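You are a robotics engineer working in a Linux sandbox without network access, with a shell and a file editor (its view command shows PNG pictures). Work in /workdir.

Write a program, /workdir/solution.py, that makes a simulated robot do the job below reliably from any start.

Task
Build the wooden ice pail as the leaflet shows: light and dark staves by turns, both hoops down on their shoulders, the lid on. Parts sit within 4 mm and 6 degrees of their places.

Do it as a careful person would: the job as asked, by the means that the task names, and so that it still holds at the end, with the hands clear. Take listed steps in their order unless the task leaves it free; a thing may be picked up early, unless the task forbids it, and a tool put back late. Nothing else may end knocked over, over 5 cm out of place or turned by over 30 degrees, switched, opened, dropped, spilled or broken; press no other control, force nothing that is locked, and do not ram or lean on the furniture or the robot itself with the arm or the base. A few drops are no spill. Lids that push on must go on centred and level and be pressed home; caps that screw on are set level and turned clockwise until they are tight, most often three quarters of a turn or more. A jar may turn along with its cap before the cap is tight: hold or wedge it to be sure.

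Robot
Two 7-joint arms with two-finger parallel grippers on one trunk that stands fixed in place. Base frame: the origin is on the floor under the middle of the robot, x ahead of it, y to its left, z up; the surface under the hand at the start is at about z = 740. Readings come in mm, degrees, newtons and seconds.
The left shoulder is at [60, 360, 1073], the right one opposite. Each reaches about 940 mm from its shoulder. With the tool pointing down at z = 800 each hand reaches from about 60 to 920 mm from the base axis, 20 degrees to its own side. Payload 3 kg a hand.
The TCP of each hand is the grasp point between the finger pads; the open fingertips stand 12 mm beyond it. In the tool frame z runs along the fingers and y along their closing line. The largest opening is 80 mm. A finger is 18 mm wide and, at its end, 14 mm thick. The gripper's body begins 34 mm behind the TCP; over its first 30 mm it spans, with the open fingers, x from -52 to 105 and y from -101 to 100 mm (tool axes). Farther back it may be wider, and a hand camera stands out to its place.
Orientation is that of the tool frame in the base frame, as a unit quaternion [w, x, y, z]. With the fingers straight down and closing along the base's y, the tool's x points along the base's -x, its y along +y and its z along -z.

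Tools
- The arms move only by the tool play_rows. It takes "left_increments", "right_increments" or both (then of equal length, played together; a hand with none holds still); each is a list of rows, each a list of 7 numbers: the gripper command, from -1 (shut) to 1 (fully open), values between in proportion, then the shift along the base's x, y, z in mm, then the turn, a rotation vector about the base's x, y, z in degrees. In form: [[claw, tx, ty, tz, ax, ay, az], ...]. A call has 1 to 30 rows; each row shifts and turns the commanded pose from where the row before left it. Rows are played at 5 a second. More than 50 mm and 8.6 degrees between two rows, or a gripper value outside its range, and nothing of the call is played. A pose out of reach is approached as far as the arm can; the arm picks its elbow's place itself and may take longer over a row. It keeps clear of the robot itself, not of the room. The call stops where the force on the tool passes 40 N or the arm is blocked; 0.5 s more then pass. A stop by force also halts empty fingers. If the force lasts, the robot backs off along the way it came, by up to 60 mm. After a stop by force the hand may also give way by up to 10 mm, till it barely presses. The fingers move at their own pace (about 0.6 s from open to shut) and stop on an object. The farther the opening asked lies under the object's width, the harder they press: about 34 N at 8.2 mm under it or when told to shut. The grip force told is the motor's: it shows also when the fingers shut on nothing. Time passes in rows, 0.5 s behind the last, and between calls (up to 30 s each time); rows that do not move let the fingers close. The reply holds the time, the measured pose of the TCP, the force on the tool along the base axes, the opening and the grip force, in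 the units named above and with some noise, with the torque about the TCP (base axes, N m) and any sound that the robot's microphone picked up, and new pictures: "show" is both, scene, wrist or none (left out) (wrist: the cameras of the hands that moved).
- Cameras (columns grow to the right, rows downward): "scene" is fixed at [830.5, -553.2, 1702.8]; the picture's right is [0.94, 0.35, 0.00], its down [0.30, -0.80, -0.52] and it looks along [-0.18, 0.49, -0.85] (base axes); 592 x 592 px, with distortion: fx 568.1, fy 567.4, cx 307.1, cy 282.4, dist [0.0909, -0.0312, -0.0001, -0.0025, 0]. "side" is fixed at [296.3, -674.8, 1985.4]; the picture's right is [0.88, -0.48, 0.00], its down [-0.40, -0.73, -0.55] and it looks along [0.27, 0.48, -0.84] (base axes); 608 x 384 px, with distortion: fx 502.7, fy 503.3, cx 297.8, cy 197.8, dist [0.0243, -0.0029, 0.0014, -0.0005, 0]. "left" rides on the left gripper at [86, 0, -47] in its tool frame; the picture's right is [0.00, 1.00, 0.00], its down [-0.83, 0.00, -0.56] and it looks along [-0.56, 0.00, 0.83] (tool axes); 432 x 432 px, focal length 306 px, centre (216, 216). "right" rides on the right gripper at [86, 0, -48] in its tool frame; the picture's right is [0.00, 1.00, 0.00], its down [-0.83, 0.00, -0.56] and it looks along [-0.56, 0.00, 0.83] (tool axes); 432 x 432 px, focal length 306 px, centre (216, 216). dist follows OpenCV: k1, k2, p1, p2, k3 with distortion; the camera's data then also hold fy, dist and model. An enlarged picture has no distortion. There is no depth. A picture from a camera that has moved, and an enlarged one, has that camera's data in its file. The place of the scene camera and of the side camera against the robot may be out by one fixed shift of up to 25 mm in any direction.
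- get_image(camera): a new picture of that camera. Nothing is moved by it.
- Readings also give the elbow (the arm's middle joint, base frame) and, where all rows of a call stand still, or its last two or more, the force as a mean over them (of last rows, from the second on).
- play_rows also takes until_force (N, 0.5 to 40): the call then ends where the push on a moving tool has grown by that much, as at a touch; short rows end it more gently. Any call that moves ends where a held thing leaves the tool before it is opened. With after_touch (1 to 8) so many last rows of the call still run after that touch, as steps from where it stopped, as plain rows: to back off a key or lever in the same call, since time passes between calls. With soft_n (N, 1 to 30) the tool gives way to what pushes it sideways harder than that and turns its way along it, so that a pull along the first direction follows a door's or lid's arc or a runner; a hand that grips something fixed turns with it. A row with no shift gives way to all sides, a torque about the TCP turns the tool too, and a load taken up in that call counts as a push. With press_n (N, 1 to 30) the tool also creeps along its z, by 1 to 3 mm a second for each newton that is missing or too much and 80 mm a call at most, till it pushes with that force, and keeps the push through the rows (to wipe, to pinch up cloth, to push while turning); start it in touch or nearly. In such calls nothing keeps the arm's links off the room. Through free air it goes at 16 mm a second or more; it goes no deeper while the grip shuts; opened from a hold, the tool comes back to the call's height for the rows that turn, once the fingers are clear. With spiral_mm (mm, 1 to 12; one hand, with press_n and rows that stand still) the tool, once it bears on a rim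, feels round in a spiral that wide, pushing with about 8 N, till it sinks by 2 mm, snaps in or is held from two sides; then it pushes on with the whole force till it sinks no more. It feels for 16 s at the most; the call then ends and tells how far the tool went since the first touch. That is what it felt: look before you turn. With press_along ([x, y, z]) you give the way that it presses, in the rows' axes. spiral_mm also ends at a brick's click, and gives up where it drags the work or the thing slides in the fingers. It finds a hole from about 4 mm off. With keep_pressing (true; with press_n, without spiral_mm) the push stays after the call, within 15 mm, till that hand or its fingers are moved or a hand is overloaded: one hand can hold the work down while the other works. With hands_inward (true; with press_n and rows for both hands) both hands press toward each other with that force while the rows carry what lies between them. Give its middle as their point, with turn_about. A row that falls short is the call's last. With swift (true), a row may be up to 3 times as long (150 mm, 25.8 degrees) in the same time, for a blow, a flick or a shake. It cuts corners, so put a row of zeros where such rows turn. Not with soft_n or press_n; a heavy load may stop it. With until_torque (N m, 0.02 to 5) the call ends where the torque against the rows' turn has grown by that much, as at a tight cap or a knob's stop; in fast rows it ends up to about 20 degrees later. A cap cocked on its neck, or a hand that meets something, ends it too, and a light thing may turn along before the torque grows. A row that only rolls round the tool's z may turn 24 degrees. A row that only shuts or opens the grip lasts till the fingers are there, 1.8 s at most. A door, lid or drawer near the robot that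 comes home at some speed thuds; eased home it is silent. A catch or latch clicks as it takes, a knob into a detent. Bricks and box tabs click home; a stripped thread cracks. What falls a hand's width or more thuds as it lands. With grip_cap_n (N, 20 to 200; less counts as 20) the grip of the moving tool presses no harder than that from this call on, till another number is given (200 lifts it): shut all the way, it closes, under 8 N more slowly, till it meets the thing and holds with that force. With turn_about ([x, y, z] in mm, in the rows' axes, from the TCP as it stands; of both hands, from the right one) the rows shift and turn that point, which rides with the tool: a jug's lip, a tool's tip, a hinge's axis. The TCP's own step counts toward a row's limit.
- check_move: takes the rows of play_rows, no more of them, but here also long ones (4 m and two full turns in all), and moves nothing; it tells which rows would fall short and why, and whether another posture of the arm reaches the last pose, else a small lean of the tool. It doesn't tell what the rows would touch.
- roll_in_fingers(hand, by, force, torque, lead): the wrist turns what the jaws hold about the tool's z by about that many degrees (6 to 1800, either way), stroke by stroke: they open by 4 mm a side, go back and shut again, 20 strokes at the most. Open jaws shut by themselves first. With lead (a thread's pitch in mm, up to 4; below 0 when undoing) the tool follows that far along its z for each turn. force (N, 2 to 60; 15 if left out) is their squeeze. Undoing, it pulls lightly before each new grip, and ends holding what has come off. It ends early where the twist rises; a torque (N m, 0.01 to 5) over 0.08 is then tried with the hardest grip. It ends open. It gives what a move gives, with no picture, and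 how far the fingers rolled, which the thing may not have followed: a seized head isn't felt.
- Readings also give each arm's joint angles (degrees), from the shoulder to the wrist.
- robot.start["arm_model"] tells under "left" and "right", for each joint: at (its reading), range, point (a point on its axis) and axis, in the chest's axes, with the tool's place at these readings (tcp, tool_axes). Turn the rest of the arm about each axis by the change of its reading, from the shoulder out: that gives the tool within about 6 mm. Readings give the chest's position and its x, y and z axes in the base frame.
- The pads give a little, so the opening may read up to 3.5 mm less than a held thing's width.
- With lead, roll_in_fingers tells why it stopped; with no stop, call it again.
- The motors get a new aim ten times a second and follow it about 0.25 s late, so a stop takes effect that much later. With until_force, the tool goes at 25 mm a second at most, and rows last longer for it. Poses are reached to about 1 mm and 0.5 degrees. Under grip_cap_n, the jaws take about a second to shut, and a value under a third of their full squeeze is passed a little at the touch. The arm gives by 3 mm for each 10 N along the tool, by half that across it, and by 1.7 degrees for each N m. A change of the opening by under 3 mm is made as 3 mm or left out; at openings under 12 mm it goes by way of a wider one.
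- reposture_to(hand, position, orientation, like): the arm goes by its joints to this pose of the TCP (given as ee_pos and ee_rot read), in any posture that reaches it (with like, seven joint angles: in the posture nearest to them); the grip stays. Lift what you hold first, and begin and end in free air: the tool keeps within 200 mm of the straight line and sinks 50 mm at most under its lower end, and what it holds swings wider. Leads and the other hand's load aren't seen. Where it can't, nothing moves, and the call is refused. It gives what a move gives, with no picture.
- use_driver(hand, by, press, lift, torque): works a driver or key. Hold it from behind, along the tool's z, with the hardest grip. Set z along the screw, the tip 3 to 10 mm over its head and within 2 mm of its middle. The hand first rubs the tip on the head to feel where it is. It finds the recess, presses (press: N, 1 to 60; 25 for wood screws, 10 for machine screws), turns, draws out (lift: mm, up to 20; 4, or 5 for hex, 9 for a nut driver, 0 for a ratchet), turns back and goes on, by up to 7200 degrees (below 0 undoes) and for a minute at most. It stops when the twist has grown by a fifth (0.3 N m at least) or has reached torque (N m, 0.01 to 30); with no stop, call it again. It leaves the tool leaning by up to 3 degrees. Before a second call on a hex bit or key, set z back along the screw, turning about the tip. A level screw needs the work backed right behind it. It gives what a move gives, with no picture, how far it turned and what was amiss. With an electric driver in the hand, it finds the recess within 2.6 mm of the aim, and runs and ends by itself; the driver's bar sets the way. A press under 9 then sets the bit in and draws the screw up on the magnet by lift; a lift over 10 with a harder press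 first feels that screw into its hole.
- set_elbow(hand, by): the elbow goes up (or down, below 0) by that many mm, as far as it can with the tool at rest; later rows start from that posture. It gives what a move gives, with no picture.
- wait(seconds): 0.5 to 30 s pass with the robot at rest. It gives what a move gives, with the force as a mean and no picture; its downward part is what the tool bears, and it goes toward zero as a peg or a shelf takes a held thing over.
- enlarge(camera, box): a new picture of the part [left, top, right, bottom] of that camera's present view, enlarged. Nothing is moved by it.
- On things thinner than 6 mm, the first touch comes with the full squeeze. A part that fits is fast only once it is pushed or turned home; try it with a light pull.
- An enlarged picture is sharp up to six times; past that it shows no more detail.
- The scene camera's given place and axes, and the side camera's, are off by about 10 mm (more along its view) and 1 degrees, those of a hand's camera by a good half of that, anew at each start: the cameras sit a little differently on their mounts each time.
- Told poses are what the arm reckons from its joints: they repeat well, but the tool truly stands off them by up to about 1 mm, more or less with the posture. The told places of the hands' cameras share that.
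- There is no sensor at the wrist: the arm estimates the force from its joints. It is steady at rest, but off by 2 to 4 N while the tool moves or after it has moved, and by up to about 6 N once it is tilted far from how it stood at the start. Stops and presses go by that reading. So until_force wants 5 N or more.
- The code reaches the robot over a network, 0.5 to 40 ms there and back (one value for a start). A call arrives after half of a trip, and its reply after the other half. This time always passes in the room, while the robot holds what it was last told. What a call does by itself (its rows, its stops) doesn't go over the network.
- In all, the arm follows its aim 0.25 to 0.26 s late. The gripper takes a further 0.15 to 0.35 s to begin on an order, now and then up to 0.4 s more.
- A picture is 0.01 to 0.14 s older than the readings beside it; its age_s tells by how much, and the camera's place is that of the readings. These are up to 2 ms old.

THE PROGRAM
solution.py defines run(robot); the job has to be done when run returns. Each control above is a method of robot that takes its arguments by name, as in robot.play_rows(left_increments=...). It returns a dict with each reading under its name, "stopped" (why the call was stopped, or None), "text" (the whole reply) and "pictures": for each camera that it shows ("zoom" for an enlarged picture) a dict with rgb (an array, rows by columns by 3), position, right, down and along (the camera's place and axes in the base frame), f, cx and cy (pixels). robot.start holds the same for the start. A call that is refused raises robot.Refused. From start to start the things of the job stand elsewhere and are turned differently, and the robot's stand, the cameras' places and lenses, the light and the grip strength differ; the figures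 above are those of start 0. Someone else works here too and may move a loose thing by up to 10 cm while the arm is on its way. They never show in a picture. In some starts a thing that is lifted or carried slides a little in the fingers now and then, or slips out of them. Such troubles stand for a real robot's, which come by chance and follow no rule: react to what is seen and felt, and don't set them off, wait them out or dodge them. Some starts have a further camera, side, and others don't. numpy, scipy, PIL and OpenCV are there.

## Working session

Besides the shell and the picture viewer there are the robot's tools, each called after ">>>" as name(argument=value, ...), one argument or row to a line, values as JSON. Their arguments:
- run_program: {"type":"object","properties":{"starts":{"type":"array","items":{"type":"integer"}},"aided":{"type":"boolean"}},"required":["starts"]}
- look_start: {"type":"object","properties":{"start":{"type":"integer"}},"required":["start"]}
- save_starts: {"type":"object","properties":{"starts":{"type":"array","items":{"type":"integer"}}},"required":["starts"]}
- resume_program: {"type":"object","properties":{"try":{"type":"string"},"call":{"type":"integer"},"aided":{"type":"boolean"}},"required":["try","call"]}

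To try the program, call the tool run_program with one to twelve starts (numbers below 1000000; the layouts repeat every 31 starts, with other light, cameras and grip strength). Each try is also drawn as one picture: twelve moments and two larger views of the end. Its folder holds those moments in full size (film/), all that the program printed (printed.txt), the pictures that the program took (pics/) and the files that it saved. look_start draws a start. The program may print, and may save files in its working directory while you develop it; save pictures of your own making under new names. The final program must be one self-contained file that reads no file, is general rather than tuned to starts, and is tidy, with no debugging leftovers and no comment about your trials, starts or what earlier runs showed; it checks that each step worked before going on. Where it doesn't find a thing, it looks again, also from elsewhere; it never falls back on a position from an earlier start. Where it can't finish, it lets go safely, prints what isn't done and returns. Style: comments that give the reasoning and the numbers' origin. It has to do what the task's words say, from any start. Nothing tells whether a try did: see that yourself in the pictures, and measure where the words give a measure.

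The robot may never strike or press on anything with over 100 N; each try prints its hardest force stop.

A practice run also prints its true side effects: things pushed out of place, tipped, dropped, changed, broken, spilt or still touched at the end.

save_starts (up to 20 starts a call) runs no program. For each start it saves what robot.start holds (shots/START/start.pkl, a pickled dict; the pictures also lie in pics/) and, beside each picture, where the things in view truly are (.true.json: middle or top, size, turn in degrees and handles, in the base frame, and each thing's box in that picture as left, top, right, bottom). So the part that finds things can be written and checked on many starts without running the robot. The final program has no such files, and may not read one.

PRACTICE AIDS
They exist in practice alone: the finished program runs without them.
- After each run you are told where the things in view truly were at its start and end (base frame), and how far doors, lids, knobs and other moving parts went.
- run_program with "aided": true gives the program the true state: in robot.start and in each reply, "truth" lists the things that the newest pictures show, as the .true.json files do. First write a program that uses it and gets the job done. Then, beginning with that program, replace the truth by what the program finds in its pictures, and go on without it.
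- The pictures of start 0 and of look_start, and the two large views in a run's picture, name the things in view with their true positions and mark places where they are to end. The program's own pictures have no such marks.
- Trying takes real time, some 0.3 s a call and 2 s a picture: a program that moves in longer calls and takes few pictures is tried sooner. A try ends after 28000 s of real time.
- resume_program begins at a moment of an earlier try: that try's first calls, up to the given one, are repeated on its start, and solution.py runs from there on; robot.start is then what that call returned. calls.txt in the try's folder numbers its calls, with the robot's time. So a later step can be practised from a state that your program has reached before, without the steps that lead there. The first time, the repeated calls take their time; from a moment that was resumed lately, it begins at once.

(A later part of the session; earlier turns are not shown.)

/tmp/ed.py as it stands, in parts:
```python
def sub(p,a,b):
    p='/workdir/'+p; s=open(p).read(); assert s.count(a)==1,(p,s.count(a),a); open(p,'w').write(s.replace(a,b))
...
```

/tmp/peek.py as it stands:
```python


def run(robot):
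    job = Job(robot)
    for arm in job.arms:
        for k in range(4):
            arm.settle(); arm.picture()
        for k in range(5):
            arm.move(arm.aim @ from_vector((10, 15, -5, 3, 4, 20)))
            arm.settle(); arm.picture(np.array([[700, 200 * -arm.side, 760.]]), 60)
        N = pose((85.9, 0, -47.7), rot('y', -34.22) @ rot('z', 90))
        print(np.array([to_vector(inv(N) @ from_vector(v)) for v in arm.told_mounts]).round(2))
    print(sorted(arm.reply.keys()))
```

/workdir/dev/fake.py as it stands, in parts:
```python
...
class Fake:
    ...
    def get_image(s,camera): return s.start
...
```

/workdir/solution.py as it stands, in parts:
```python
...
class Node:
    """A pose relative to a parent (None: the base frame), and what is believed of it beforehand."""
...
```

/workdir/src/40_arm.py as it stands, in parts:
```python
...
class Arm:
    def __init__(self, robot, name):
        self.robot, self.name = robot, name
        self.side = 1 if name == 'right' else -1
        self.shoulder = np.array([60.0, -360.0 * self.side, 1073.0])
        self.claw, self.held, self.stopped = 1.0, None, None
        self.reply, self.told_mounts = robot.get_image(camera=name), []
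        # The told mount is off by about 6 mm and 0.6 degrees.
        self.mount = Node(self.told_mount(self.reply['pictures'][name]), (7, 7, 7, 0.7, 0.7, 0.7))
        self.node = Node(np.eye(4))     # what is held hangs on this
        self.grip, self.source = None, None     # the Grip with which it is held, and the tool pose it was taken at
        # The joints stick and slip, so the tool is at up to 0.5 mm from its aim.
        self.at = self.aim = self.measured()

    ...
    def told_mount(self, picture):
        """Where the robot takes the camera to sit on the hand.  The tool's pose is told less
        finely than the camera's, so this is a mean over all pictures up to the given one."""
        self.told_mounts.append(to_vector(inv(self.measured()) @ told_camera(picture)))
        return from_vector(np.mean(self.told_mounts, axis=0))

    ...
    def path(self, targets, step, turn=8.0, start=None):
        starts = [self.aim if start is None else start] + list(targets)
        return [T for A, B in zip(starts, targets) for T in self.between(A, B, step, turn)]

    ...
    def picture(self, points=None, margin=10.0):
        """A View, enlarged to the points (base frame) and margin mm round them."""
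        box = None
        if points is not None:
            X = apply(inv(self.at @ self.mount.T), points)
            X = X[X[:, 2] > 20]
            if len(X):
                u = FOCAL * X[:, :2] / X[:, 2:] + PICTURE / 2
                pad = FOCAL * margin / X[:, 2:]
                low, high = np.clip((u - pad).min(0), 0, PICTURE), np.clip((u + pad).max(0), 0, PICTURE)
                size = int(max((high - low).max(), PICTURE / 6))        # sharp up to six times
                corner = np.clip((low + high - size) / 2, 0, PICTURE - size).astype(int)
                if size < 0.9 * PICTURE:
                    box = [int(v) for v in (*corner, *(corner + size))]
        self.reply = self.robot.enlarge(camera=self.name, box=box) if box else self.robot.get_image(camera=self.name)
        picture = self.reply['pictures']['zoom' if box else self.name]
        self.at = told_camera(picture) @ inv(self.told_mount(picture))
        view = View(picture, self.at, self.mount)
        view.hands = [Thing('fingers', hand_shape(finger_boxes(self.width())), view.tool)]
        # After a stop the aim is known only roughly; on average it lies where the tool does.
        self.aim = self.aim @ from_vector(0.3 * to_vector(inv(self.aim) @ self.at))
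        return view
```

```bash
cd /workdir && cat src/60_bench.py
```

```text
# ------------------------------------------------------ seeing the work place

PARKED_JOINTS = (-22, -30, 21, 150, 43, 45, -70)       # elbow up and in, the same for both arms
HEADROOM = 14.0
TABLE_HALF = (220, 520)     # the board and 60 to 120 mm round it


class Bench:
    """Both arms, and what is known of the things in front of them."""

    def __init__(self, robot):
        self.arms = [Arm(robot, 'left'), Arm(robot, 'right')]
        self.board, self.foot, self.parts = None, None, []

    def other(self, arm):
        return self.arms[arm is self.arms[0]]

    def things(self):
        return [t for t in [self.board, self.foot] + self.parts if t]

    def pail(self):
        return [self.foot] + [p for p in self.parts if p.seat is not None]

    def is_on_pail(self, part):
        """Whether a part is somewhere on or in the pail, be it in its place or not."""
        return norm((part.middle() - self.foot.middle())[:2]) < 72

    def cloud(self, things):
        return np.vstack([apply(t.pose(), t.shape.cloud) for t in things] + [np.zeros((0, 3))])

    # ---- moving about

    def safe_height(self, arm, T):
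        """The TCP's height at which the hand and its load pass over everything."""
        held = [p for p in self.parts if any(a.held is p for a in self.arms)]
        # Before the survey, nothing is taller than a stave.
        top = max(BOARD_Z + STAVE_HEIGHT, *self.cloud([t for t in self.things() if t not in held])[:, 2], 0)
        lowest = (corners_of(hand_boxes(80)) @ T[2, :3]).min()
        if arm.held and arm.held.lost:      # it may hang any way
            lowest = min(lowest, -norm(apply(arm.held.node.T, arm.held.shape.cloud), axis=1).max())
        elif arm.held:
            lowest = min(lowest, -hang(arm.held, T[:3, :3], inv(arm.held.node.T)))
        return top + HEADROOM - lowest

    def clear(self, arm, T, extra=0.0):
        """A tool pose, raised clear of everything and by extra more."""
        return raised(T, max(0.0, self.safe_height(arm, T) + extra - T[2, 3]))

    def swing(self, arm, T):
        """Takes a hand to a pose by the joints, and into the arm's natural posture: left to
        itself, the elbow wanders outwards as the wrist turns."""
        high, over = (self.clear(arm, U, 50) for U in (arm.aim, T))     # such a move may sink 50 mm on its way
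        arm.move(self.clear(arm, arm.aim), arm.within_reach(high))
        if not arm.reposture(arm.within_reach(over), PARKED_JOINTS):
            arm.move(*arm.route(arm.aim, arm.within_reach(over), high[2, 3]))
        if norm(T[:3, 3] - arm.aim[:3, 3]) > 2:
            arm.move(raised(over, -min(50.0, over[2, 3] - T[2, 3])), T)

    def travel(self, arm, T):
        """Takes a hand to a pose over the tops of all things."""
        self.make_way(arm)
        if norm(T[:2, 3] - arm.aim[:2, 3]) < 6 and norm(to_vector(inv(T) @ arm.aim)[3:]) < 3:
            arm.move(T)
        elif min(lean(T), lean(arm.aim)) < 147:     # it is with the tool far off the vertical that the elbow strays
            self.swing(arm, T)
        else:
            arm.move(*arm.route(arm.aim, T, max(self.safe_height(arm, arm.aim), self.safe_height(arm, T))))

    def park(self, arm):
        """Draws a hand back out of the other one's way, with its camera on the pail."""
        middle = self.foot.pose()[1, 3] if self.foot else 0.0
        T = pose((500, np.clip(middle, -90, 90) - 330 * arm.side, 1090), tool_axes(40 * arm.side, 28))
        if norm(T[:3, 3] - arm.aim[:3, 3]) > 45 or norm(to_vector(inv(T) @ arm.aim)[3:]) > 5:
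            self.swing(arm, T)
        if not arm.held:
            arm.jaws(80)        # wide open, the fingers are out of the picture's middle

    def make_way(self, arm):
        self.park(self.other(arm))

    def view_from(self, arm, point, distance, yaw, tilt, points=None, margin=10.0):
        """A picture of a point; yaw counts from the arm's own heading."""
        T = arm.camera_pose(point, distance, heading(point - arm.shoulder) + yaw, tilt)
        self.travel(arm, arm.within_reach(self.clear(arm, T)))
        arm.settle()
        return arm.picture(points, margin)

    def overview(self, aside=0.0):
        """Two pictures from each hand, which together show the board and the table round it."""
        views = []
        for arm in self.arms:
            for x, y, z, tilt in ((560, 230, 1080, 0), (724, 250, 1056, -20)):
                self.travel(arm, arm.within_reach(pose((x, (aside - y) * arm.side, z), tool_axes(0, tilt))))
                arm.settle()
                views.append(arm.picture())
        return views

    # ---- finding things

    def try_poses(self, views, thing, poses, doubt):
        """Fits a thing from each pose, and leaves it at the fit that the pictures support best."""
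        others = [t for t in self.things() if t is not thing]
        best = (0.0, thing.pose())
        for T in poses:
            thing.put(T, doubt)
            best = max(best, (support(fit([(v, thing) for v in views], [thing.node], others)), thing.pose()),
                       key=lambda entry: entry[0])
        thing.put(best[1], doubt)
        return best[0]

    def calibrate(self):
        """Finds how the cameras really sit on the hands, from views of the foot from all round.
        The board's height is known, and that fixes what turning the hand can't."""
        foot, views, matches = self.foot, [], []
        for arm in self.arms:
            for distance, yaw, tilt in ((270, -65, 10), (330, 0, 0), (290, 0, 22), (270, 65, 10)):
                views.append(self.view_from(arm, foot.middle(), distance, yaw, tilt, self.cloud([foot]), 25))
        for view in views:
            # Each picture is first fitted by itself, since its camera may be 10 mm off.
            T = search([view], foot.shape, [foot.pose() @ turned('z', a) for a in span(8, 4)], (27, 27), 3)[0]
            alone = Thing('foot', foot.shape, Node(T, (10, 10, 10, 1, 1, 5)))
            found = fit([(view, alone)], [alone.node])
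            if support(found) > SURE:
                found[0].thing = foot
                matches += found
        views = [m.view for m in matches]
        if any(sum(v.mount is arm.mount for v in views) < 3 for arm in self.arms):
            return False
        foot.node.believe(STANDING)
        nodes = [foot.node] + [arm.mount for arm in self.arms] + [v.tool for v in views]
        adjust(matches, nodes, 100, 5)
        fit([(v, foot) for v in views], nodes, schedule=NARROW)
        # Had the foot been moved between the pictures, the fit would have to shift the hands.
        if max(norm(v.tool.T[:3, 3] - v.told[:3, 3]) for v in views) < 3:
            return True
        for arm in self.arms:
            arm.mount.T = arm.mount.prior.copy()
        return False

    def find_foot(self, views):
        foot = Part('foot', 'foot', np.eye(4))
        poses = [pose((760, 0, BOARD_Z), rot('z', a)) for a in np.arange(0, 45, 7.5)]
        scores = []
        for T in search(views, foot.shape, poses, (190, 255), 8, count=4):
            # The cameras aren't calibrated yet, so each picture gets a fit of its own.
            each = [Thing('foot', foot.shape, Node(T, (10, 10, 10, 1, 1, 5))) for _ in views]
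            scores.append((support(fit(list(zip(views, each)), [t.node for t in each])), T))
        score, T = max(scores, key=lambda entry: entry[0])
        # The foot looks the same every 45 degrees; slot 0 is the one nearest to 15 degrees left of ahead.
        foot.put(pose(T[:3, 3], rot('z', 15 + wrap(heading(T[:3, 0]) - 15, 45))), STANDING)
        return foot if score > SURE else None

    def find_board(self, views):
        board = Part('board', 'board', np.eye(4))
        poses = [pose((760, 0, BOARD_Z), rot('z', a)) for a in span(7, 1)]
        poses = search(views, board.shape, poses, (128, 190), 6, count=3)
        return board if self.try_poses(views, board, poses, STANDING) > SURE - 0.1 else None

    def find(self, part, views, centre, half):
        """Searches an area of the table for a part that stands upright; True if it is surely found."""
        kind, others = part.kind, [t for t in self.things() if t is not part]
        poses = spun(kind, standing(kind, centre), np.arange(0, 360, 12) if kind == 'stave' else np.arange(0, 45, 7.5))
        poses = search(views, part.shape, poses, half, 6, count=12)
        # No part stands where another one does.
        poses = [T for T in poses if all(norm((apply(T, part.shape.middle) - t.middle())[:2]) > 25
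                                         for t in others if t is not self.board)][:4]
        return self.try_poses(views, part, [U for T in poses for U in lookalikes(kind, T)], LOOSE) > SURE

    def name_staves(self, staves, views):
        """Deals the names of some staves out among them by how bright they look."""
        def shade(stave):
            # Each picture is exposed by itself, so a stave is compared with the board in the same one.
            pairs = [(v.colour(stave, self.things()), v.colour(self.board, self.things())) for v in views]
            return np.mean([a[1] / b[1] for a, b in pairs if a is not None and b is not None] or 1.0)

        for stave, name in zip(sorted(staves, key=shade), sorted(stave.name for stave in staves)):
            stave.name = name

    def find_staves(self, views):
        """The staves start in the board's holders."""
        staves = [Part(name, 'stave', self.board.pose() @ pose(holder + (6.5, 0, 0), rot('z', 180)))
                  for name, holder in zip(4 * ['light stave', 'dark stave'], HOLDERS)]
        self.parts += staves
        for stave in staves:
            if self.try_poses(views, stave, [stave.pose()], STANDING) < SURE:
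                if not self.find(stave, views, stave.middle(), (130, 130)):
                    return False
        self.name_staves(staves, views)
        return True

    def find_rest(self, views):
        for kind in ('liner', 'lid', 'drain plate', 'brass hoop', 'black hoop'):
            part = Part(kind, kind, np.eye(4))
            if not self.find(part, views, self.board.pose()[:3, 3], TABLE_HALF):
                return False
            self.parts.append(part)
        return True

    def survey(self):
        """Finds everything, looking again from other places if something is missed."""
        calibrated = False
        for aside in (0, 70, -50, 120):
            self.board, self.parts = None, []
            views = self.overview(aside)
            self.foot = self.find_foot(views)
            calibrated = calibrated or (self.foot and self.calibrate())
            if self.foot and calibrated:
                self.board = self.find_board(views)
                if self.board and self.find_staves(views) and self.find_rest(views):
                    return
        raise Setback('the parts were not all found')

    def poses_on_pail(self, part, views):
        """The likeliest poses for a part that has dropped onto the pail, into its place or askew above it."""
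        others = [t for t in self.things() if t is not part]
        turns = [0] if is_round(part.kind) else np.arange(0, 360 if part.kind == 'stave' else 180, 45)
        poses = [self.foot.pose() @ seat @ from_vector((0, 0, 0, *tilt, 0))
                 for seat in seats(part.kind, turns) for tilt in grid(span(10, 10), span(10, 10))]
        best = scan(views, part.shape, poses, grid(span(9, 3), span(9, 3), np.arange(0, 110, 3)), 3, others, 3)
        if part.kind.endswith('hoop'):      # it may also hang over some of the staves, at any slant
            top = apply(self.foot.pose(), PAIL_TOP * UP)
            shifts = grid(span(36, 6), span(36, 6), np.arange(-54, 13, 6))
            best += scan(views, part.shape, attitudes(part.kind, top), shifts, 6, others, 4)
        return best

    def find_again(self, part, views):
        """Looks for a part that may lie anyhow and on anything: near where it was, then all over the table."""
        others, before = [t for t in self.things() if t is not part], part.pose()
        for view in views:
            view.overlook(others)
        poses = self.poses_on_pail(part, views)
        for centre, half in ((part.middle(), (130, 130)), (self.board.pose()[:3, 3], TABLE_HALF)):
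            poses += search(views, part.shape, list(attitudes(part.kind, centre)), half, 6, (), 8, Ground(others))
            score = self.try_poses(views, part, [U for T in poses for U in lookalikes(part.kind, T)], ANYHOW)
            poses = [part.pose()]
            if score > SURE + 0.08:
                break
        for view in views:
            view.overlook([])
        part.lost = score < SURE
        part.put(before if part.lost else part.pose(), LOOSE)

    def off_the_pail(self, views):
        """The parts that should show well in their places on the pail, but don't; each with its likeliest pose."""
        matches, off = pair_up(list(itertools.product(views, self.pail()[1:])), self.things(), 2, 1), {}
        for part in self.pail()[1:]:
            if sum(m.share.sum() for m in matches if m.thing is part) > 25:
                seat = part.pose()
                if part.kind == 'stave':
                    # Its neighbours' edges pass for its own, so poses that lean out of the groove are tried too.
                    rivals = [seat @ from_vector((0, 0, 0.4 * tip, 0, tip, 0)) for tip in range(4, 25, 4)]
                    self.refit(views, part, rivals, PLACED, 0.12)
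                if support(matches, part) < 0.25 or misfit(part.kind, seat, part.pose())[1] > 6:
                    off[part] = part.pose()
                part.put(part.seat, SEATED, self.foot.node)
        return off

    def look_round(self):
        """Looks over the whole table again for whatever is no longer where it was; returns what it doesn't find."""
        for aside in (0, 70, -50):
            views = self.overview(aside)
            for arm in self.arms:
                self.park(arm)
                arm.settle()
                views.append(arm.picture())
            missing = [self.foot]
            if self.see_pail(views, 130):
                for part, T in self.off_the_pail(views).items():
                    part.seat, part.lost = None, lean(T) < 6
                    part.put(T, LOOSE)
                loose = [p for p in self.parts if p.seat is None]
                moved = [p for p in loose if p.lost or self.refit(views, p, [], LOOSE) < SURE]
                for part in sorted(moved, key=lambda p: p.lost):        # first those that may only have been nudged
                    self.find_again(part, views)
                missing = [p for p in moved if p.lost]
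            if not missing:
                # Edges alone don't tell a light stave from a dark one.
                self.name_staves([p for p in loose if p.kind == 'stave'], views)
                break
        return missing

    # ---- looking closely

    def refit(self, views, part, rivals, doubt, margin=0.06):
        """Fits a part from where it is believed to be and from rival poses (base frame).  A rival
        has to be better by a margin.  Returns the support of the fit that is kept."""
        node, others = part.node, [t for t in self.things() if t is not part]
        back = inv(node.parent.world()) if node.parent else np.eye(4)
        believed, fits = node.T.copy(), []
        for k, T in enumerate([believed] + [back @ T for T in rivals]):
            if all(max(misfit(part.kind, T, U)) > 1.5 for _, _, U in fits):
                node.believe(doubt, T)
                score = support(fit([(v, part) for v in views], [node], others))
                fits.append((score - margin * (k > 0), score, node.T.copy()))
        _, score, T = max(fits, key=lambda entry: entry[0])
        if is_round(part.kind):         # its turn about its axis can't be seen, and is kept
            T = T @ turned('z', heading((inv(T) @ believed)[:3, 0]))
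        node.believe(doubt, T if score > SURE else believed)
        return score

    def look_at(self, arm, part, views):
        """Adds a picture to the views of a part at rest, and measures it; False if it isn't there."""
        arm.settle()
        views.append(arm.picture(self.cloud([part]), 18))
        others = [t for t in self.things() if t is not part]
        rivals = search(views, part.shape, spun(part.kind, part.pose(), span(12, 3)), (16, 16), 2, others)
        if has_fallen(part.pose()):
            rivals += lookalikes(part.kind, rivals[0])
        if self.refit(views, part, rivals, LOOSE if lean(part.pose()) > 3 else KNOWN) < SURE:
            return False
        return support(pair_up([(views[-1], part)], others, 2, 1)) > SURE - 0.08

    def see_held(self, arm, views):
        """Measures how the held part sits in the fingers; False if it can't be made out."""
        part = arm.held
        part.node.T = from_vector(to_vector(part.node.T @ arm.grip.T) * (1, 0, 1, 0, 1, 0)) @ inv(arm.grip.T)
        shifts = grid(span(9, 1.5), [0], span(12, 1.5)) @ arm.at[:3, :3].T
        poses = [arm.at @ turned('y', turn) @ part.node.T for turn in span(30, 1.5)]
        rivals = scan(views, part.shape, poses, shifts, 1.5, [t for t in self.things() if t is not part], 2)
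        part.lost = self.refit(views, part, rivals, PADS) < SURE
        return not part.lost

    def see_pail(self, views, reach=20.0):
        """Measures where the pail stands, up to reach from where it did; False if it can't be made out."""
        pail, node = self.pail(), self.foot.node
        believed = node.T.copy()

        def fit_from(T):
            node.believe(STANDING, pose((*T[:2, 3], BOARD_Z), rot('z', heading(T[:3, 0]))))
            for part in pail[1:]:
                part.put(part.seat, SEATED, node)
            score = support(fit(list(itertools.product(views, pail)), [p.node for p in pail], self.things()))
            return score, [p.node.T.copy() for p in pail]

        best = fit_from(believed)
        step, turn, count = (2, 12, 1) if reach <= 20 else (5, 21, 3)
        for T in search(views, joined(pail), [believed @ turned('z', a) for a in span(turn, 3)], (reach, reach), step,
                        [t for t in self.things() if t not in pail], count):
            if max(misfit('foot', T, best[1][0])) > 3:
                rival = fit_from(T)
                best = rival if rival[0] > best[0] + 0.04 else best
        for part, T in zip(pail, best[1]):
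            part.node.T = T
        if best[0] < SURE - 0.08:
            node.T = believed
        return best[0] >= SURE - 0.08

    def from_other(self, arm, points):
        """A picture from the parked hand while arm works."""
        view = self.other(arm).picture(points, 10)
        view.hands.append(Thing('hand', hand_shape(hand_boxes(arm.width())), arm.node))
        return view

    def watch(self, arm, points):
        """As from_other, but the two arms' reckonings differ by a millimetre or two, so the
        pail is used to line the picture up; None if that fails."""
        view = self.from_other(arm, points)
        pail, camera = self.pail(), view.camera()
        shifts = grid(span(6, 1), span(6, 1), [0]) @ camera[:3, :3].T
        T = scan([view], joined(pail), [self.foot.pose()], shifts, 1.0, [t for t in self.things() if t not in pail])[0]
        view.tool.believe((1.5, 1.5, 1.5, 0.15, 0.15, 0.15), self.foot.pose() @ inv(T) @ view.told)
        matches = fit([(view, p) for p in pail], [view.tool], self.things(), NARROW)
        return view if support(matches) > SURE - 0.08 else None
```

```bash
cd /workdir && cat src/65_plan.py
```

```text
# --------------------------------------------------- choosing how to do it

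ORDER = ('light stave', 'dark stave', 'black hoop', 'brass hoop', 'liner', 'drain plate', 'lid')
# place: the part's pose to be, in the foot's frame; blockers: loose parts in the hand's way.
Plan = namedtuple('Plan', 'part arm grip place blockers')
# Costs are in about the worth of one degree of tilt at a hoop's lug.
BLOCKER_COST = 45.0


class Planner(Bench):
    drawn = False               # whether the pail has been drawn to a better place

    def to_do(self):
        """The parts that aren't on the pail, in the leaflet's order; of staves a toppled one first, then the nearest."""
        def turn(part):
            held = any(arm.held is part for arm in self.arms)
            return ORDER.index(part.name), not held, not has_fallen(part.pose()), norm(part.middle() - self.foot.middle())

        return sorted((p for p in self.parts if p.seat is None), key=turn)

    def free_seats(self, part):
        """The places that the leaflet leaves for a part."""
        taken = defaultdict(list)
        for p in self.pail()[1:]:
            taken[p.name].append(heading(p.seat[:3, 0]))
        if part.kind == 'stave':
            turns = 90 * np.arange(4) + (45 if part.name == 'dark stave' else 0)
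            turns = [t for t in turns if all(abs(wrap(t - u)) > 1 for u in taken[part.name])]
        elif part.kind.endswith('hoop'):        # lugs over light staves, and over each other
            others = taken['black hoop'] + taken['brass hoop']
            turns = others[0] + np.array([0, 180]) if others else (0, 90, 180, 270)
        else:
            turns = np.arange(0, 360, 30)
        return seats(part.kind, turns)

    def free_spots(self, part, keep_clear):
        """Places where a part can stand, away from other things and from some points."""
        radius = norm(part.shape.cloud[:, :2] - part.shape.middle[:2], axis=1).max()

        def room_at(points, things):
            things = [t for t in things if t is not part]
            # The middles count too, so that nothing is stood inside a hoop.
            taken = np.vstack([self.cloud(things), keep_clear] + [t.middle() for t in things])
            return KDTree(taken[:, :2]).query(points[:, :2])[0] - radius

        # A part may jut out over the board's ends, as the hoops do at first.
        points = apply(self.board.pose(), grid(*[span(half, 10) for half in BOARD_HALF - (radius + 5, 35)], [0]))
        room = room_at(points, self.things())
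        if is_round(part.kind):         # these also stand well on the two rails of an empty holder
            tops = apply(self.board.pose(), HOLDERS + RAIL_HEIGHT * UP)
            points, room = np.vstack([points, tops]), np.r_[room, np.minimum(room_at(tops, self.things()[1:]), 20)]
        # More than 45 mm of room is of no use; then the shorter way counts.
        worth = np.minimum(room, 45) - 0.05 * norm(points - part.middle(), axis=1)
        spots = []
        for k in np.argsort(-worth):
            if (room[k] > 8 and len(spots) < (30 if part.kind == 'stave' else 12)
                    and all(norm(points[k] - p) > 45 for p in spots)):
                spots.append(points[k])
        return self.places_at(part, spots)

    def places_at(self, part, spots):
        turns = np.arange(0, 360, 60 if is_round(part.kind) else 30)
        return [inv(self.foot.pose()) @ pose(p, rot('z', a)) @ pose(part.shape.middle * (-1, -1, 0))
                for p in spots for a in turns]

    def handy(self, part, places):
        """Those of the places from which one arm can bring a part on to a free seat."""
        foot, pail, seats = self.foot.pose(), self.pail(), self.free_seats(part)

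        def reaches(arm, grip, place):
            return self.strain(arm, foot @ place @ grip.T, BOARD_Z + 2 * PAIL_TOP) < 20

        def fits(grip, seat):
            gaps = self.gaps(part, foot @ seat, grip, grip.leaving)
            return min(gaps[p] for p in pail) >= 1

        ways = [(arm, grip) for arm, grip in itertools.product(self.arms, grips(part.kind))
                if any(reaches(arm, grip, seat) and fits(grip, seat) for seat in seats)]
        return [place for place in places if any(reaches(arm, grip, place) for arm, grip in ways)]

    def plan_aside(self, part, keep_clear, blocker_cost=np.inf):
        """The way to stand a part on a free spot, or None."""
        spots, ways = self.free_spots(part, keep_clear), [*grips(part.kind), *spare_grips(part.kind)]
        # The middle of the foot, which both arms reach, is free for the stave whose turn it is.
        middle = [self.foot.pose()[:3, 3] + FOOT_TOP * UP] if part.kind == 'stave' and part is self.to_do()[0] else []
        plans = (self.plan(part, ways, places, blocker_cost)
                 for places in (self.handy(part, spots), self.places_at(part, middle), spots) if places)
        return next(filter(None, plans), None)

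    def gaps(self, part, rest, grip, opening):
        """The hand's clearance from each thing on its way down to a part at a pose, and as it shuts there."""
        T = rest @ grip.T
        hand = np.vstack([hand_boxes(opening), [[(-9.5, -opening / 2, -7), (9.5, opening / 2, 12)]]])
        gaps = {part: box_gap(BODY_BOXES, apply(inv(grip.T), part.shape.cloud))}
        for thing in self.things():
            if thing is not part:
                points = self.cloud([thing])
                points = points[norm(points[:, :2] - T[:2, 3], axis=1) < 170 + 1.5 * (180 - lean(T))]
                gaps[thing] = min(box_gap(hand, apply(inv(backed(T, rise, grip.axial)), points))
                                  for rise in (0, 12, 28, 50, 80))
        return gaps

    def walled_in(self, T):
        """Whether the hand's body would meet the board, the leaflet or the wall."""
        x, y, z = apply(inv(self.board.pose()) @ T, BODY_OUTLINE).T
        # The leaflet leans back at about 45 degrees from 200 mm behind the board's middle,
        # and there is a wall beyond the table's end, some 200 mm to the left of the board.
        return min(z.min(), 0.7 * (z - x + 200).min(), BOARD_HALF[1] + 175 - y.max()) < 4

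    def strain(self, arm, T, height):
        """How near its limits the arm is at T and straight above it; infinite if beyond them."""
        stretch = max(arm.stretch(T), arm.stretch(raised(T, height - T[2, 3])))
        room = arm.roll_room(T) if stretch < STRETCH_LIMIT + 6 and not self.walled_in(T) else -1
        return np.inf if room < 0 else 0.6 * max(0.0, stretch - 680) + 0.5 * max(0.0, 40 - room)

    def rescue_grips(self, part):
        """The ways to take a toppled part such that this hand or, after it, the other one can stand it up."""
        rest, ground = part.pose(), Ground([self.board] + self.pail())
        for grip in cross_grips(part.kind, span(135, 15)):
            T = rest @ grip.T
            sweep = grip.width / 2 + np.array([-1, 12, 25])     # of the fingertips as they shut
            tips = apply(T, grid((-9, 9), np.r_[-sweep, sweep], [12]))
            rise = max(0.0, (ground.under(tips) - tips[:, 2]).max() + 1.2)
            # Pads that end up to 4 mm above a stave's edges still hold it by its bevels.
            if lean(T) > 130 and tips[:, 2].min() + rise < apply(T, (0, 0, 2.5))[2] + 4:
                grip = grip._replace(T=inv(rest) @ raised(T, rise))
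                last = second_grip(part.kind, grip) if swing_of(grip) > 46 else grip._replace(dislike=0.3 * swing_of(grip))
                if last and box_gap(BODY_BOXES, apply(inv(grip.T), part.shape.cloud)) > 4:
                    yield grip._replace(dislike=last.dislike + 0.5 * (180 - lean(T)) + 0.5 * rise)

    def plan(self, part, ways, places, blocker_cost=np.inf):
        """Of the grips and places, the pair that leaves the most reach and room; or None.  Each check
        adds to a pair's cost, and is made only when that pair is the cheapest so far."""
        rest, foot = part.pose(), self.foot.pose()
        loose = [p for p in self.parts if p.seat is None and p is not part]
        top = self.cloud([t for t in self.things() if t is not part])[:, 2].max() + HEADROOM
        queue, count = [], itertools.count()

        def defer(cost, check, *arguments):
            if cost < np.inf:
                heapq.heappush(queue, (cost, next(count), check, arguments))

        def crowding(*clearances):
            gaps = {t: min(c[t] for c in clearances) for t in clearances[0]}
            blockers = [p for p in loose if gaps[p] < 3]
            least = min(gap for t, gap in gaps.items() if t not in blockers)
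            return (np.inf if least < 1 else 2.0 * max(0.0, 6 - least)) + sum(blocker_cost for _ in blockers), blockers

        def room_to_take(cost, arm, grip, height):
            gaps = self.gaps(part, rest, grip, grip.coming)
            defer(cost + crowding(gaps)[0], reach_to_put, arm, grip, height, gaps)

        def reach_to_put(cost, arm, grip, height, gaps):
            yaw = arm.angles(rest @ grip.T)[0]
            for place in places:
                put = foot @ place @ grip.T
                extra = self.strain(arm, put, height)
                if extra < np.inf:
                    extra += 0.02 * abs(arm.angles(put)[0] - yaw)
                    if part.kind == 'black hoop':       # the leaflet has the lugs left and right
                        extra += 15 * abs(place[0, 0])
                    defer(cost + extra, room_to_put, arm, grip, height, gaps, place)

        def room_to_put(cost, arm, grip, height, gaps, place):
            both, blockers = crowding(gaps, self.gaps(part, foot @ place, grip, grip.leaving))
            defer(cost - crowding(gaps)[0] + both, robot_agrees, Plan(part, arm, grip, place, blockers), height)

        def robot_agrees(_, plan, height):
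            arm, pick, put = plan.arm, rest @ plan.grip.T, foot @ plan.place @ plan.grip.T
            self.make_way(arm)
            return plan if arm.can_follow(arm.route(arm.aim, pick, height) + arm.route(pick, put, height)) else None

        held = [(arm, arm.grip._replace(T=inv(part.node.T))) for arm in self.arms if arm.held is part]
        for arm, grip in held or itertools.product(self.arms, ways):
            pick, height = rest @ grip.T, top + hang(part, grip.T[:3, :3], grip.T)
            cost = grip.dislike + (self.strain(arm, pick, height) if lean(pick) > 100 else np.inf)
            cost += 0.1 * max(0.0, arm.side * (rest[1, 3] - foot[1, 3]))        # into the other arm's half
            # What has failed twice is tried another way, if there is one.
            cost += 10 * sum(norm(to_vector(inv(pick) @ T)) < 10 for T in part.tried[1:])
            defer(cost, room_to_take, arm, grip, height)
        while queue:
            cost, _, check, arguments = heapq.heappop(queue)
            plan = check(cost, *arguments)
            if plan:
                return plan
        return None

    def hand_room(self, plan):
        """Points of the space that the hand needs for a plan, as high up as a loose part may reach."""
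        hand = hand_shape(hand_boxes(plan.grip.coming)).cloud
        points = np.vstack([apply(T @ plan.grip.T, hand) for T in (plan.part.pose(), self.foot.pose() @ plan.place)])
        return points[points[:, 2] < BOARD_Z + STAVE_HEIGHT + 10]

    def handle_seat(self):
        """The place of the light stave nearest to the robot, by which the pail is drawn."""
        return min(seats('stave', 90 * np.arange(4)), key=lambda seat: (self.foot.pose() @ seat)[0, 3])

    def work_place(self):
        """How the pail should be slid for all free slots to be in reach: (its poses on the way, points
        of the lane, parts that stand in the lane); None if it stands well enough as it is."""
        foot, needs = self.foot.pose(), []
        for stave in {p.name: p for p in self.parts if p.kind == 'stave' and p.seat is None}.values():
            arm = self.arms[stave.name == 'dark stave']         # each kind stands on its own side
            tools = np.array([[seat @ grip.T for grip in grips('stave') if grip.dislike < 6]
                              for seat in self.free_seats(stave)])
            needs.append((arm, np.array([tools, raised(tools, STAVE_HEIGHT + 20)])))

        def stretch(T):
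            return max(arm.stretch(T @ tools).max(0).min(1).max() for arm, tools in needs)

        if stretch(foot) < (STRETCH_LIMIT if self.drawn else 700):
            return None
        # The foot drags with 3 to 4 N.  Pulled along its face, the stave would swivel in the fingers,
        # so the foot is turned till the stave faces the way to go, drawn, and turned again.
        options, outwards = [], self.handle_seat()[:3, 0]
        for first, length, total in grid(span(60, 5), np.arange(0, 201, 8), span(30, 5)):
            A = foot @ turned('z', first)
            B = A @ pose(length * outwards)
            C = B @ turned('z', total - first)
            options.append((max(stretch(C), 682.0) + 0.04 * length + 0.06 * (abs(first) + abs(total - first)), [A, B, C]))
        trees = {t: KDTree(self.cloud([t])[:, :2]) for t in self.things() if t not in self.pail()}
        best = (stretch(foot) - 6, None)        # a smaller gain isn't worth the handling
        for cost, way in sorted(options, key=lambda option: option[0]):
            if cost >= best[0]:
                break
            line = np.linspace(foot[:3, 3], way[-1][:3, 3], 12)
            # The foot's corners reach out 75 mm, and a finger on a stave 87 mm.
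            blockers = [t for t, tree in trees.items()
                        if tree.query(line[:, :2])[0].min() < (80 if t is self.board else 92)]
            cost += sum(np.inf if t.kind in ('board', 'stave') else 12.0 for t in blockers)
            if cost < best[0]:
                best = (cost, (way, np.vstack([p + circle(92, 0) for p in line]), blockers))
        return best[1]
```

```bash
cd /workdir && cat src/70_job.py
```

```text
# ---------------------------------------------------------------- the job

TRIES = 14              # steps in a row that bring no part on, before giving up
LOOK_HEIGHT = 75.0      # from this far above a grip, the part is in the middle of the picture


def way_in(kind):
    """Offsets from a part's seat (in its own axes): where it is measured above the pail, and
    where it is lined up once more, just short of the tightest place."""
    if kind == 'stave':
        # 6 mm further out, its bevelled sides clear the neighbours by 2.3 mm.
        return (6, 0, STAVE_HEIGHT + 16), (6, 0, FOOT_TOP - GROOVE_FLOOR + 5)
    if kind == 'black hoop':        # it has to pass the upper shoulder, with 0.6 mm to spare
        return (0, 0, STAVE_HEIGHT - LOWER_SHOULDER + 26), (0, 0, UPPER_SHOULDER - LOWER_SHOULDER + 4)
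    depth = {'brass hoop': STAVE_HEIGHT - UPPER_SHOULDER + 1, 'liner': PAIL_TOP - FOOT_TOP,
             'drain plate': LINER_HEIGHT - LINER_FLOOR, 'lid': LID_PLUG}[kind]
    return (0, 0, depth + 26), (0, 0, depth + 4)


class Job(Planner):
    # ---- taking and letting go

    def take(self, plan):
        """Brings open fingers down round the part and shuts them.  False if the part turns
        out to stand a little elsewhere, and the plan has to be made anew."""
        part, arm, grip = plan.part, plan.arm, plan.grip
        planned, views = part.pose(), []
        above = self.clear(arm, backed(planned @ grip.T, LOOK_HEIGHT, grip.axial))
        # Someone may have moved it, so it is measured again: from 45 mm aside, where a
        # stave shows its face, and from just above.
        self.travel(arm, min((above @ pose((0, y, 0)) for y in (45, -45)),
                             key=lambda T: (self.walled_in(T), arm.stretch(T))))
        arm.jaws(grip.coming)
        flat = has_fallen(planned) and part.kind == 'stave'
        for rise in (30.0, 5.0 if flat else 0.0):
            if not self.look_at(arm, part, views):
                part.lost = True
                raise Setback(f'the {part.name} is not where it was')
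            if max(misfit(part.kind, planned, part.pose())) > 6:
                return False
            if len(views) == 1:
                arm.move(part.pose() @ inv(planned) @ above)
            if not arm.feel(backed(part.pose() @ pose(-grip.lead) @ grip.T, rise, grip.axial), 10, 5.0):
                raise Setback(f'the hand met something on its way down to the {part.name}')
        if grip.lead.any():         # this pushes the part on by a millimetre
            arm.feel(part.pose() @ pose(grip.lead) @ grip.T, 7, 1.2)
            part.put(arm.at @ inv(grip.T), LOOSE)
        if flat:        # its edges may lie right on the board, so the fingertips feel for that
            arm.put_down(backed(part.pose() @ grip.T, -4), 9)
        arm.jaws(0)
        part.tried.append(arm.aim)
        self.have(arm, part, grip, arm.aim)
        if not arm.holds():
            self.let_go(arm)
            raise Setback(f'the fingers missed the {part.name}')
        return True

    def have(self, arm, part, grip, source):
        part.put(inv(arm.at) @ part.pose(), PADS, arm.node)
        arm.held, arm.grip, arm.source = part, grip, source
        part.seat, part.lost = None, False

    def lift(self, arm):
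        """Lifts the held part clear, slowly for as long as it may catch on something."""
        if not arm.feel(raised(arm.aim, STAVE_HEIGHT if self.is_on_pail(arm.held) else 18), 15, 3.0):
            raise Setback(f'the {arm.held.name} did not come up: {arm.stopped}')
        arm.move(self.clear(arm, arm.aim), step=25.0)

    def tool_for(self, arm, place, offset=(0, 0, 0)):
        """The tool pose that puts the held part at an offset from a place."""
        return self.foot.pose() @ place @ pose(offset) @ inv(arm.held.node.T)

    def let_go(self, arm):
        arm.held.put(arm.held.pose(), LOOSE)
        arm.held = None
        arm.jaws(arm.grip.leaving)
        arm.feel(backed(arm.aim, 25, arm.grip.axial), 10, 5.0)

    def check_held(self, arm):
        """Measures the held part from both hands."""
        arm.settle()
        if arm.is_empty():
            raise Setback(f'the {arm.held.name} has slipped out')
        points = self.cloud([arm.held])
        return self.see_held(arm, [arm.picture(points, 15), self.from_other(arm, points)])

    def descend(self, arm, T):
        """Lines the tool up over a pose, which levels a part that has slid, and only then goes down."""
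        arm.move(raised(T, max(0.0, arm.aim[2, 3] - T[2, 3])), T)

    def set_down(self, arm, place):
        """Stands the held part on the board."""
        self.travel(arm, self.clear(arm, self.tool_for(arm, place)))
        if self.check_held(arm):    # a stave stands only if it is let go within 5 degrees of upright
            self.descend(arm, self.tool_for(arm, place, (0, 0, 40)))
        arm.put_down(self.tool_for(arm, place, (0, 0, -6)), 16)
        self.let_go(arm)
        self.park(arm)

    def stand_held(self, arm):
        """Stands the held part on a free spot, clear of the hands' work at the pail; False if there is none."""
        plan = self.plan_aside(arm.held, self.foot.middle() + circle(100, 0))
        if plan:
            self.set_down(arm, plan.place)
        return bool(plan)

    def put_back(self, arm):
        """Puts the held part where it was taken from; but a holder is too narrow to be found blind."""
        arm.feel(self.clear(arm, arm.aim), 20, 5.0)
        if arm.held.kind == 'stave' and self.stand_held(arm):
            return
        if arm.source is None:      # it was handed over, so it goes straight down till it touches
            arm.put_down(raised(arm.aim, BOARD_Z - self.cloud([arm.held])[:, 2].min() - 5), 20)
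        else:
            arm.held.lost = True
            self.travel(arm, self.clear(arm, arm.source))
            arm.put_down(arm.source, 15)

    def free_hands(self):
        """Puts down what is held, and draws both hands back."""
        for arm in sorted(self.arms, key=lambda arm: bool(arm.held)):
            if arm.held and not arm.is_empty():
                try:
                    self.put_back(arm)
                except Setback as setback:
                    print(f'While putting a part down: {setback}.')
            if arm.held:
                arm.held.lost = True
                self.let_go(arm)
            arm.feel(self.clear(arm, arm.aim), 20, 5.0)
        for arm in self.arms:
            self.park(arm)

    # ---- putting a part on the pail

    def measure(self, arm, held_too):
        """Measures the pail from the working hand, and perhaps the held part against it."""
        part = arm.held
        arm.settle()
        if not arm.holds():
            raise Setback(f'the {part.name} has slipped out')
        points = self.cloud(self.pail() + [part])
        views = [arm.picture(points, 6)]
        if not self.see_pail(views):
            raise Setback('the pail is not where it was')
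        if held_too:
            views += filter(None, [self.watch(arm, points)])
            if not self.see_held(arm, views):
                raise Setback(f'the {part.name} is not seen in the fingers')

    def lower(self, arm, place):
        """Brings the held part down from above the pail; True if it comes to bear at its seat's height."""
        kind = arm.held.kind
        high, low = way_in(kind)
        self.measure(arm, True)
        self.descend(arm, self.tool_for(arm, place, high))
        if not arm.feel(self.tool_for(arm, place, low), 8, 5.0):
            return False
        # Low down, a stave is hidden by its neighbours and the black hoop by the hand: only the pail is measured.
        self.measure(arm, kind not in ('stave', 'black hoop'))
        if not all(arm.feel(self.tool_for(arm, place, offset), 8, 1.5) for offset in (low, (0, 0, low[2]))):
            return False
        # Slowly past the mouth, and onto the seat with about 7 N.
        height = low[2]
        for stop, step in ((height - 10, 1.5), (3.0, 5.0), (-5.0, 1.0)):
            if stop < height and not arm.feel(self.tool_for(arm, place, (0, 0, stop)), 7, step):
                break
            height = min(height, stop)
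        arm.ease()
        return arm.holds() and abs(arm.at[2, 3] - self.tool_for(arm, place)[2, 3]) < 1.8

    def withdraw(self, arm, place):
        """Takes the held part back up the way it came."""
        if not arm.holds():
            raise Setback(f'the {arm.held.name} has slipped out')
        for offset in way_in(arm.held.kind)[::-1]:
            T = self.tool_for(arm, place, offset)
            rise = T[2, 3] - arm.aim[2, 3]
            if rise > 0 and not (arm.feel(raised(arm.aim, rise), 15, 5.0) and arm.feel(T, 15, 2.0)):
                raise Setback(f'the {arm.held.name} is stuck')

    def inspect(self, part, place):
        """Looks at the pail from both sides, and counts the part as seated only if it is seen there."""
        for arm in self.arms:
            self.park(arm)
        points = self.cloud(self.pail() + [part])
        self.arms[0].settle()
        views = [self.arms[0].picture(points, 10)]
        if not self.see_pail(views):
            raise Setback('the pail is not where it was')
        views += filter(None, [self.watch(self.arms[0], points)])
        part.put(place, PLACED, self.foot.node)
        rivals = scan(views, part.shape, [part.pose()], grid(span(6, 1.5), span(6, 1.5), np.arange(0, 50, 1.5)), 1.5,
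                      [t for t in self.things() if t is not part])
        score = self.refit(views, part, rivals, PLACED)
        off, angle = misfit(part.kind, place, part.node.T)
        if score < SURE or off > 2.5 or angle > 3.0:        # well inside the 4 mm and 6 degrees allowed
            part.put(part.pose(), LOOSE)
            part.lost = True
            raise Setback(f'the {part.name} is not seen in its place')
        part.seat = place
        for other in self.off_the_pail(views):
            raise Setback(f'a {other.name} may have come off the pail')

    def add(self, plan):
        arm, place = plan.arm, plan.place
        if self.take(plan):
            self.lift(arm)
            self.travel(arm, self.clear(arm, self.tool_for(arm, place, way_in(plan.part.kind)[0])))
            for _ in range(3):
                if self.lower(arm, place):
                    self.let_go(arm)
                    self.inspect(plan.part, place)
                    return
                self.withdraw(arm, place)
            raise Setback(f'the {plan.part.name} does not go in')

    # ---- making room and reach

    def set_aside(self, part, keep_clear=np.zeros((0, 3)), blocker_cost=BLOCKER_COST):
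        """Stands a part upright on a free spot of the board, or first what is in the way of that."""
        # A hand that takes a toppled stave or drain plate from above would have to lie
        # flat on the board to stand it up, so as a rule it passes it on to the other one.
        toppled = has_fallen(part.pose()) and part.kind in ('stave', 'drain plate')
        if toppled:
            plan = self.plan(part, self.rescue_grips(part), [inv(self.foot.pose()) @ part.pose()], blocker_cost)
        else:
            plan = self.plan_aside(part, keep_clear) or self.plan_aside(part, keep_clear, blocker_cost)
        if not plan:
            raise Setback(f'no way to move the {part.name}')
        if plan.blockers:
            return self.set_aside(plan.blockers[0], self.hand_room(plan), np.inf)
        arm = plan.arm
        if self.take(plan):
            self.lift(arm)
            if not toppled:
                self.set_down(arm, plan.place)
            elif not self.stand_held(self.hand_over(arm) if swing_of(plan.grip) > 46 else arm):
                raise Setback(f'no room to stand the {part.name} up')

    def hand_over(self, arm):
        """Passes the held part to the other hand.  The two tools meet in a V over the board, beside the pail."""
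        part, taker, grip = arm.held, self.other(arm), second_grip(arm.held.kind, arm.grip)
        half, y = lean(inv(grip.T) @ arm.grip.T) / 2, self.foot.middle()[1]
        spot = (self.board.pose()[0, 3] - 80, y - np.copysign(140, y), 0)
        meeting = pose(spot, tool_axes(90 * taker.side, half)) @ inv(grip.T)
        meeting = pose(spot - apply(meeting, part.shape.middle)) @ meeting
        mine, theirs = meeting @ inv(part.node.T), meeting @ grip.T
        rise = max(self.safe_height(arm, mine) - mine[2, 3], self.safe_height(taker, theirs) - theirs[2, 3])
        ready = raised(theirs, rise) @ pose((0, 0, -110))
        self.travel(arm, raised(mine, rise))
        taker.jaws(grip.coming)
        self.swing(taker, ready)
        try:
            if not self.check_held(arm):
                raise Setback(f'the {part.name} is not seen in the fingers')
            taker.move(part.pose() @ grip.T @ pose((0, 0, -60)))
            # A pad that touches first prises the part out of the other hand, and the two arms'
            # reckonings differ by a millimetre or two: so the second hand goes by its own picture.
            taker.settle()
            view = self.from_other(arm, self.cloud([part]))
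            view.tool.believe((2, 2, 2, 0.15, 0.15, 0.15))
            fit([(view, part)], [view.tool], self.things())
            T = view.told @ inv(view.tool.T) @ part.pose() @ grip.T
            for back in (30, 0):
                if not taker.feel(T @ pose((0, 0, -back)), 10, 5.0):
                    raise Setback(f'the second hand met something on its way to the {part.name}')
                taker.trim()
            taker.jaws(0)
            if abs(taker.width() - grip.width) > 4:
                raise Setback(f'the second hand missed the {part.name}')
        except Setback:
            taker.jaws(grip.coming)
            taker.feel(ready, 20, 5.0)
            arm.settle()        # for a fresh reading of whether it still holds the part
            raise
        self.have(taker, part, grip, None)
        arm.held = None
        arm.jaws(arm.grip.leaving)
        arm.feel(arm.aim @ pose((0, 0, -90)), 10, 5.0)
        return taker

    def draw_pail(self, stave, way):
        """Slides the pail through some poses by a stave that stands in its groove."""
        place, plan = stave.seat, self.plan(stave, grips('stave'), [stave.seat])
        if not plan:
            raise Setback('no way to take hold of the pail')
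        arm = plan.arm
        if self.take(plan):
            # The stave is raised 1.5 mm, so that it doesn't press the foot onto the board.
            for T in [self.foot.pose()] + way:
                if not arm.feel(T @ place @ pose((0, 0, 1.5)) @ inv(stave.node.T), 15, 3.0):
                    break
            self.foot.put(stave.pose() @ inv(place), STANDING)
            self.measure(arm, False)
            # The foot trails a little, so the stave is stood straight in it again.
            arm.put_down(self.tool_for(arm, place, (0, 0, -3)), 4.5)
            self.let_go(arm)
            self.drawn = True
        self.inspect(stave, place)

    # ---- the leaflet's steps

    def advance(self, part):
        """Puts a part on, or does what has to be done first."""
        places = self.free_seats(part)
        for place in places:
            if max(misfit(part.kind, self.foot.pose() @ place, part.pose())) < 3:     # it has dropped right in
                return self.inspect(part, place)
        early = [p for name in ORDER[max(2, ORDER.index(part.name) + 1):] for p in self.parts
                 if p.name == name and self.is_on_pail(p)]
        if early:                   # these shut its way in
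            return self.set_aside(early[-1])
        if has_fallen(part.pose()):
            return self.set_aside(part)
        # The far slots are beyond reach where the foot stands at first.
        better = self.work_place() if part.kind == 'stave' else None
        if better:
            way, lane, blockers = better
            if blockers:
                return self.set_aside(blockers[0], lane)
            places = [self.handle_seat()]
            for stave in self.pail()[1:]:
                if np.allclose(stave.seat, places[0]):
                    return self.draw_pail(stave, way)
        plan = self.plan(part, grips(part.kind), places, BLOCKER_COST)
        if not plan or (plan.blockers and lean(part.pose()) > 5):       # it may be lying on them
            return self.set_aside(part)
        if plan.blockers:
            return self.set_aside(plan.blockers[0], self.hand_room(plan))
        return self.add(plan)

    def build(self):
        """Works through the leaflet; returns None, or why it gave up."""
        self.survey()
        fewest, tries, trouble = len(self.parts), 0, None
        while self.to_do():
            if len(self.to_do()) < fewest:
                fewest, tries = len(self.to_do()), 0
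            tries += 1
            if tries > TRIES:
                return trouble or 'no headway'
            try:
                if trouble:
                    self.free_hands()
                    missing = self.look_round()
                    if missing:
                        return f'the {missing[0].name} is not found'
                    trouble = None
                self.advance(self.to_do()[0])
            except Setback as setback:
                trouble = str(setback)
                print(f'Setback: {trouble}.')
        return None


def run(robot):
    job = Job(robot)
    try:
        trouble = job.build()
    except (Setback, robot.Refused) as error:
        trouble = str(error)
    if not trouble:
        print('The pail is built.')
        return
    print(f'Not finished: {trouble}.  Not on the pail:', ', '.join(p.name for p in job.to_do()) or 'any part')
    try:
        job.free_hands()
    except (Setback, robot.Refused) as error:
        print(f'The hands could not be drawn back: {error}.')
```

```bash
cd /workdir && cat /tmp/ed.py && python - <<'E'
import sys; sys.path.insert(0,'/tmp')
from ed import *
sub('src/40_arm.py', """        self.reply, self.told_mounts = robot.get_image(camera=name), []
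        # The told mount is off by about 6 mm and 0.6 degrees.
        self.mount = Node(self.told_mount(self.reply['pictures'][name]), (7, 7, 7, 0.7, 0.7, 0.7))
""", """        self.reply, self.told_mounts = robot.start, []
        # The told mount is off by about 6 mm and 0.6 degrees.
        self.mount = Node(self.told_mount(robot.get_image(camera=name)['pictures'][name]), (7, 7, 7, 0.7, 0.7, 0.7))
""")
sub('src/40_arm.py', """        self.reply = self.robot.enlarge(camera=self.name, box=box) if box else self.robot.get_image(camera=self.name)
        picture = self.reply['pictures']['zoom' if box else self.name]
""", """        reply = self.robot.enlarge(camera=self.name, box=box) if box else self.robot.get_image(camera=self.name)
        picture = reply['pictures']['zoom' if box else self.name]
""")
E
cat src/[0-9]*.py /tmp/peek.py > solution.py; python -c "import solution"; ls runs | tail -12
```

```text
def sub(p,a,b):
    p='/workdir/'+p; s=open(p).read(); assert s.count(a)==1,(p,s.count(a),a); open(p,'w').write(s.replace(a,b))
def between(p,a,b,new):
    p='/workdir/'+p; s=open(p).read(); i=s.index(a); j=s.index(b,i) if b else len(s); open(p,'w').write(s[:i]+new+s[j:])
030_start67
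031_start50
032_start50
032_start62
032_start65
032_start68
032_start69
032_start70
032_start71
032_start72
038_start70
039_start70
```

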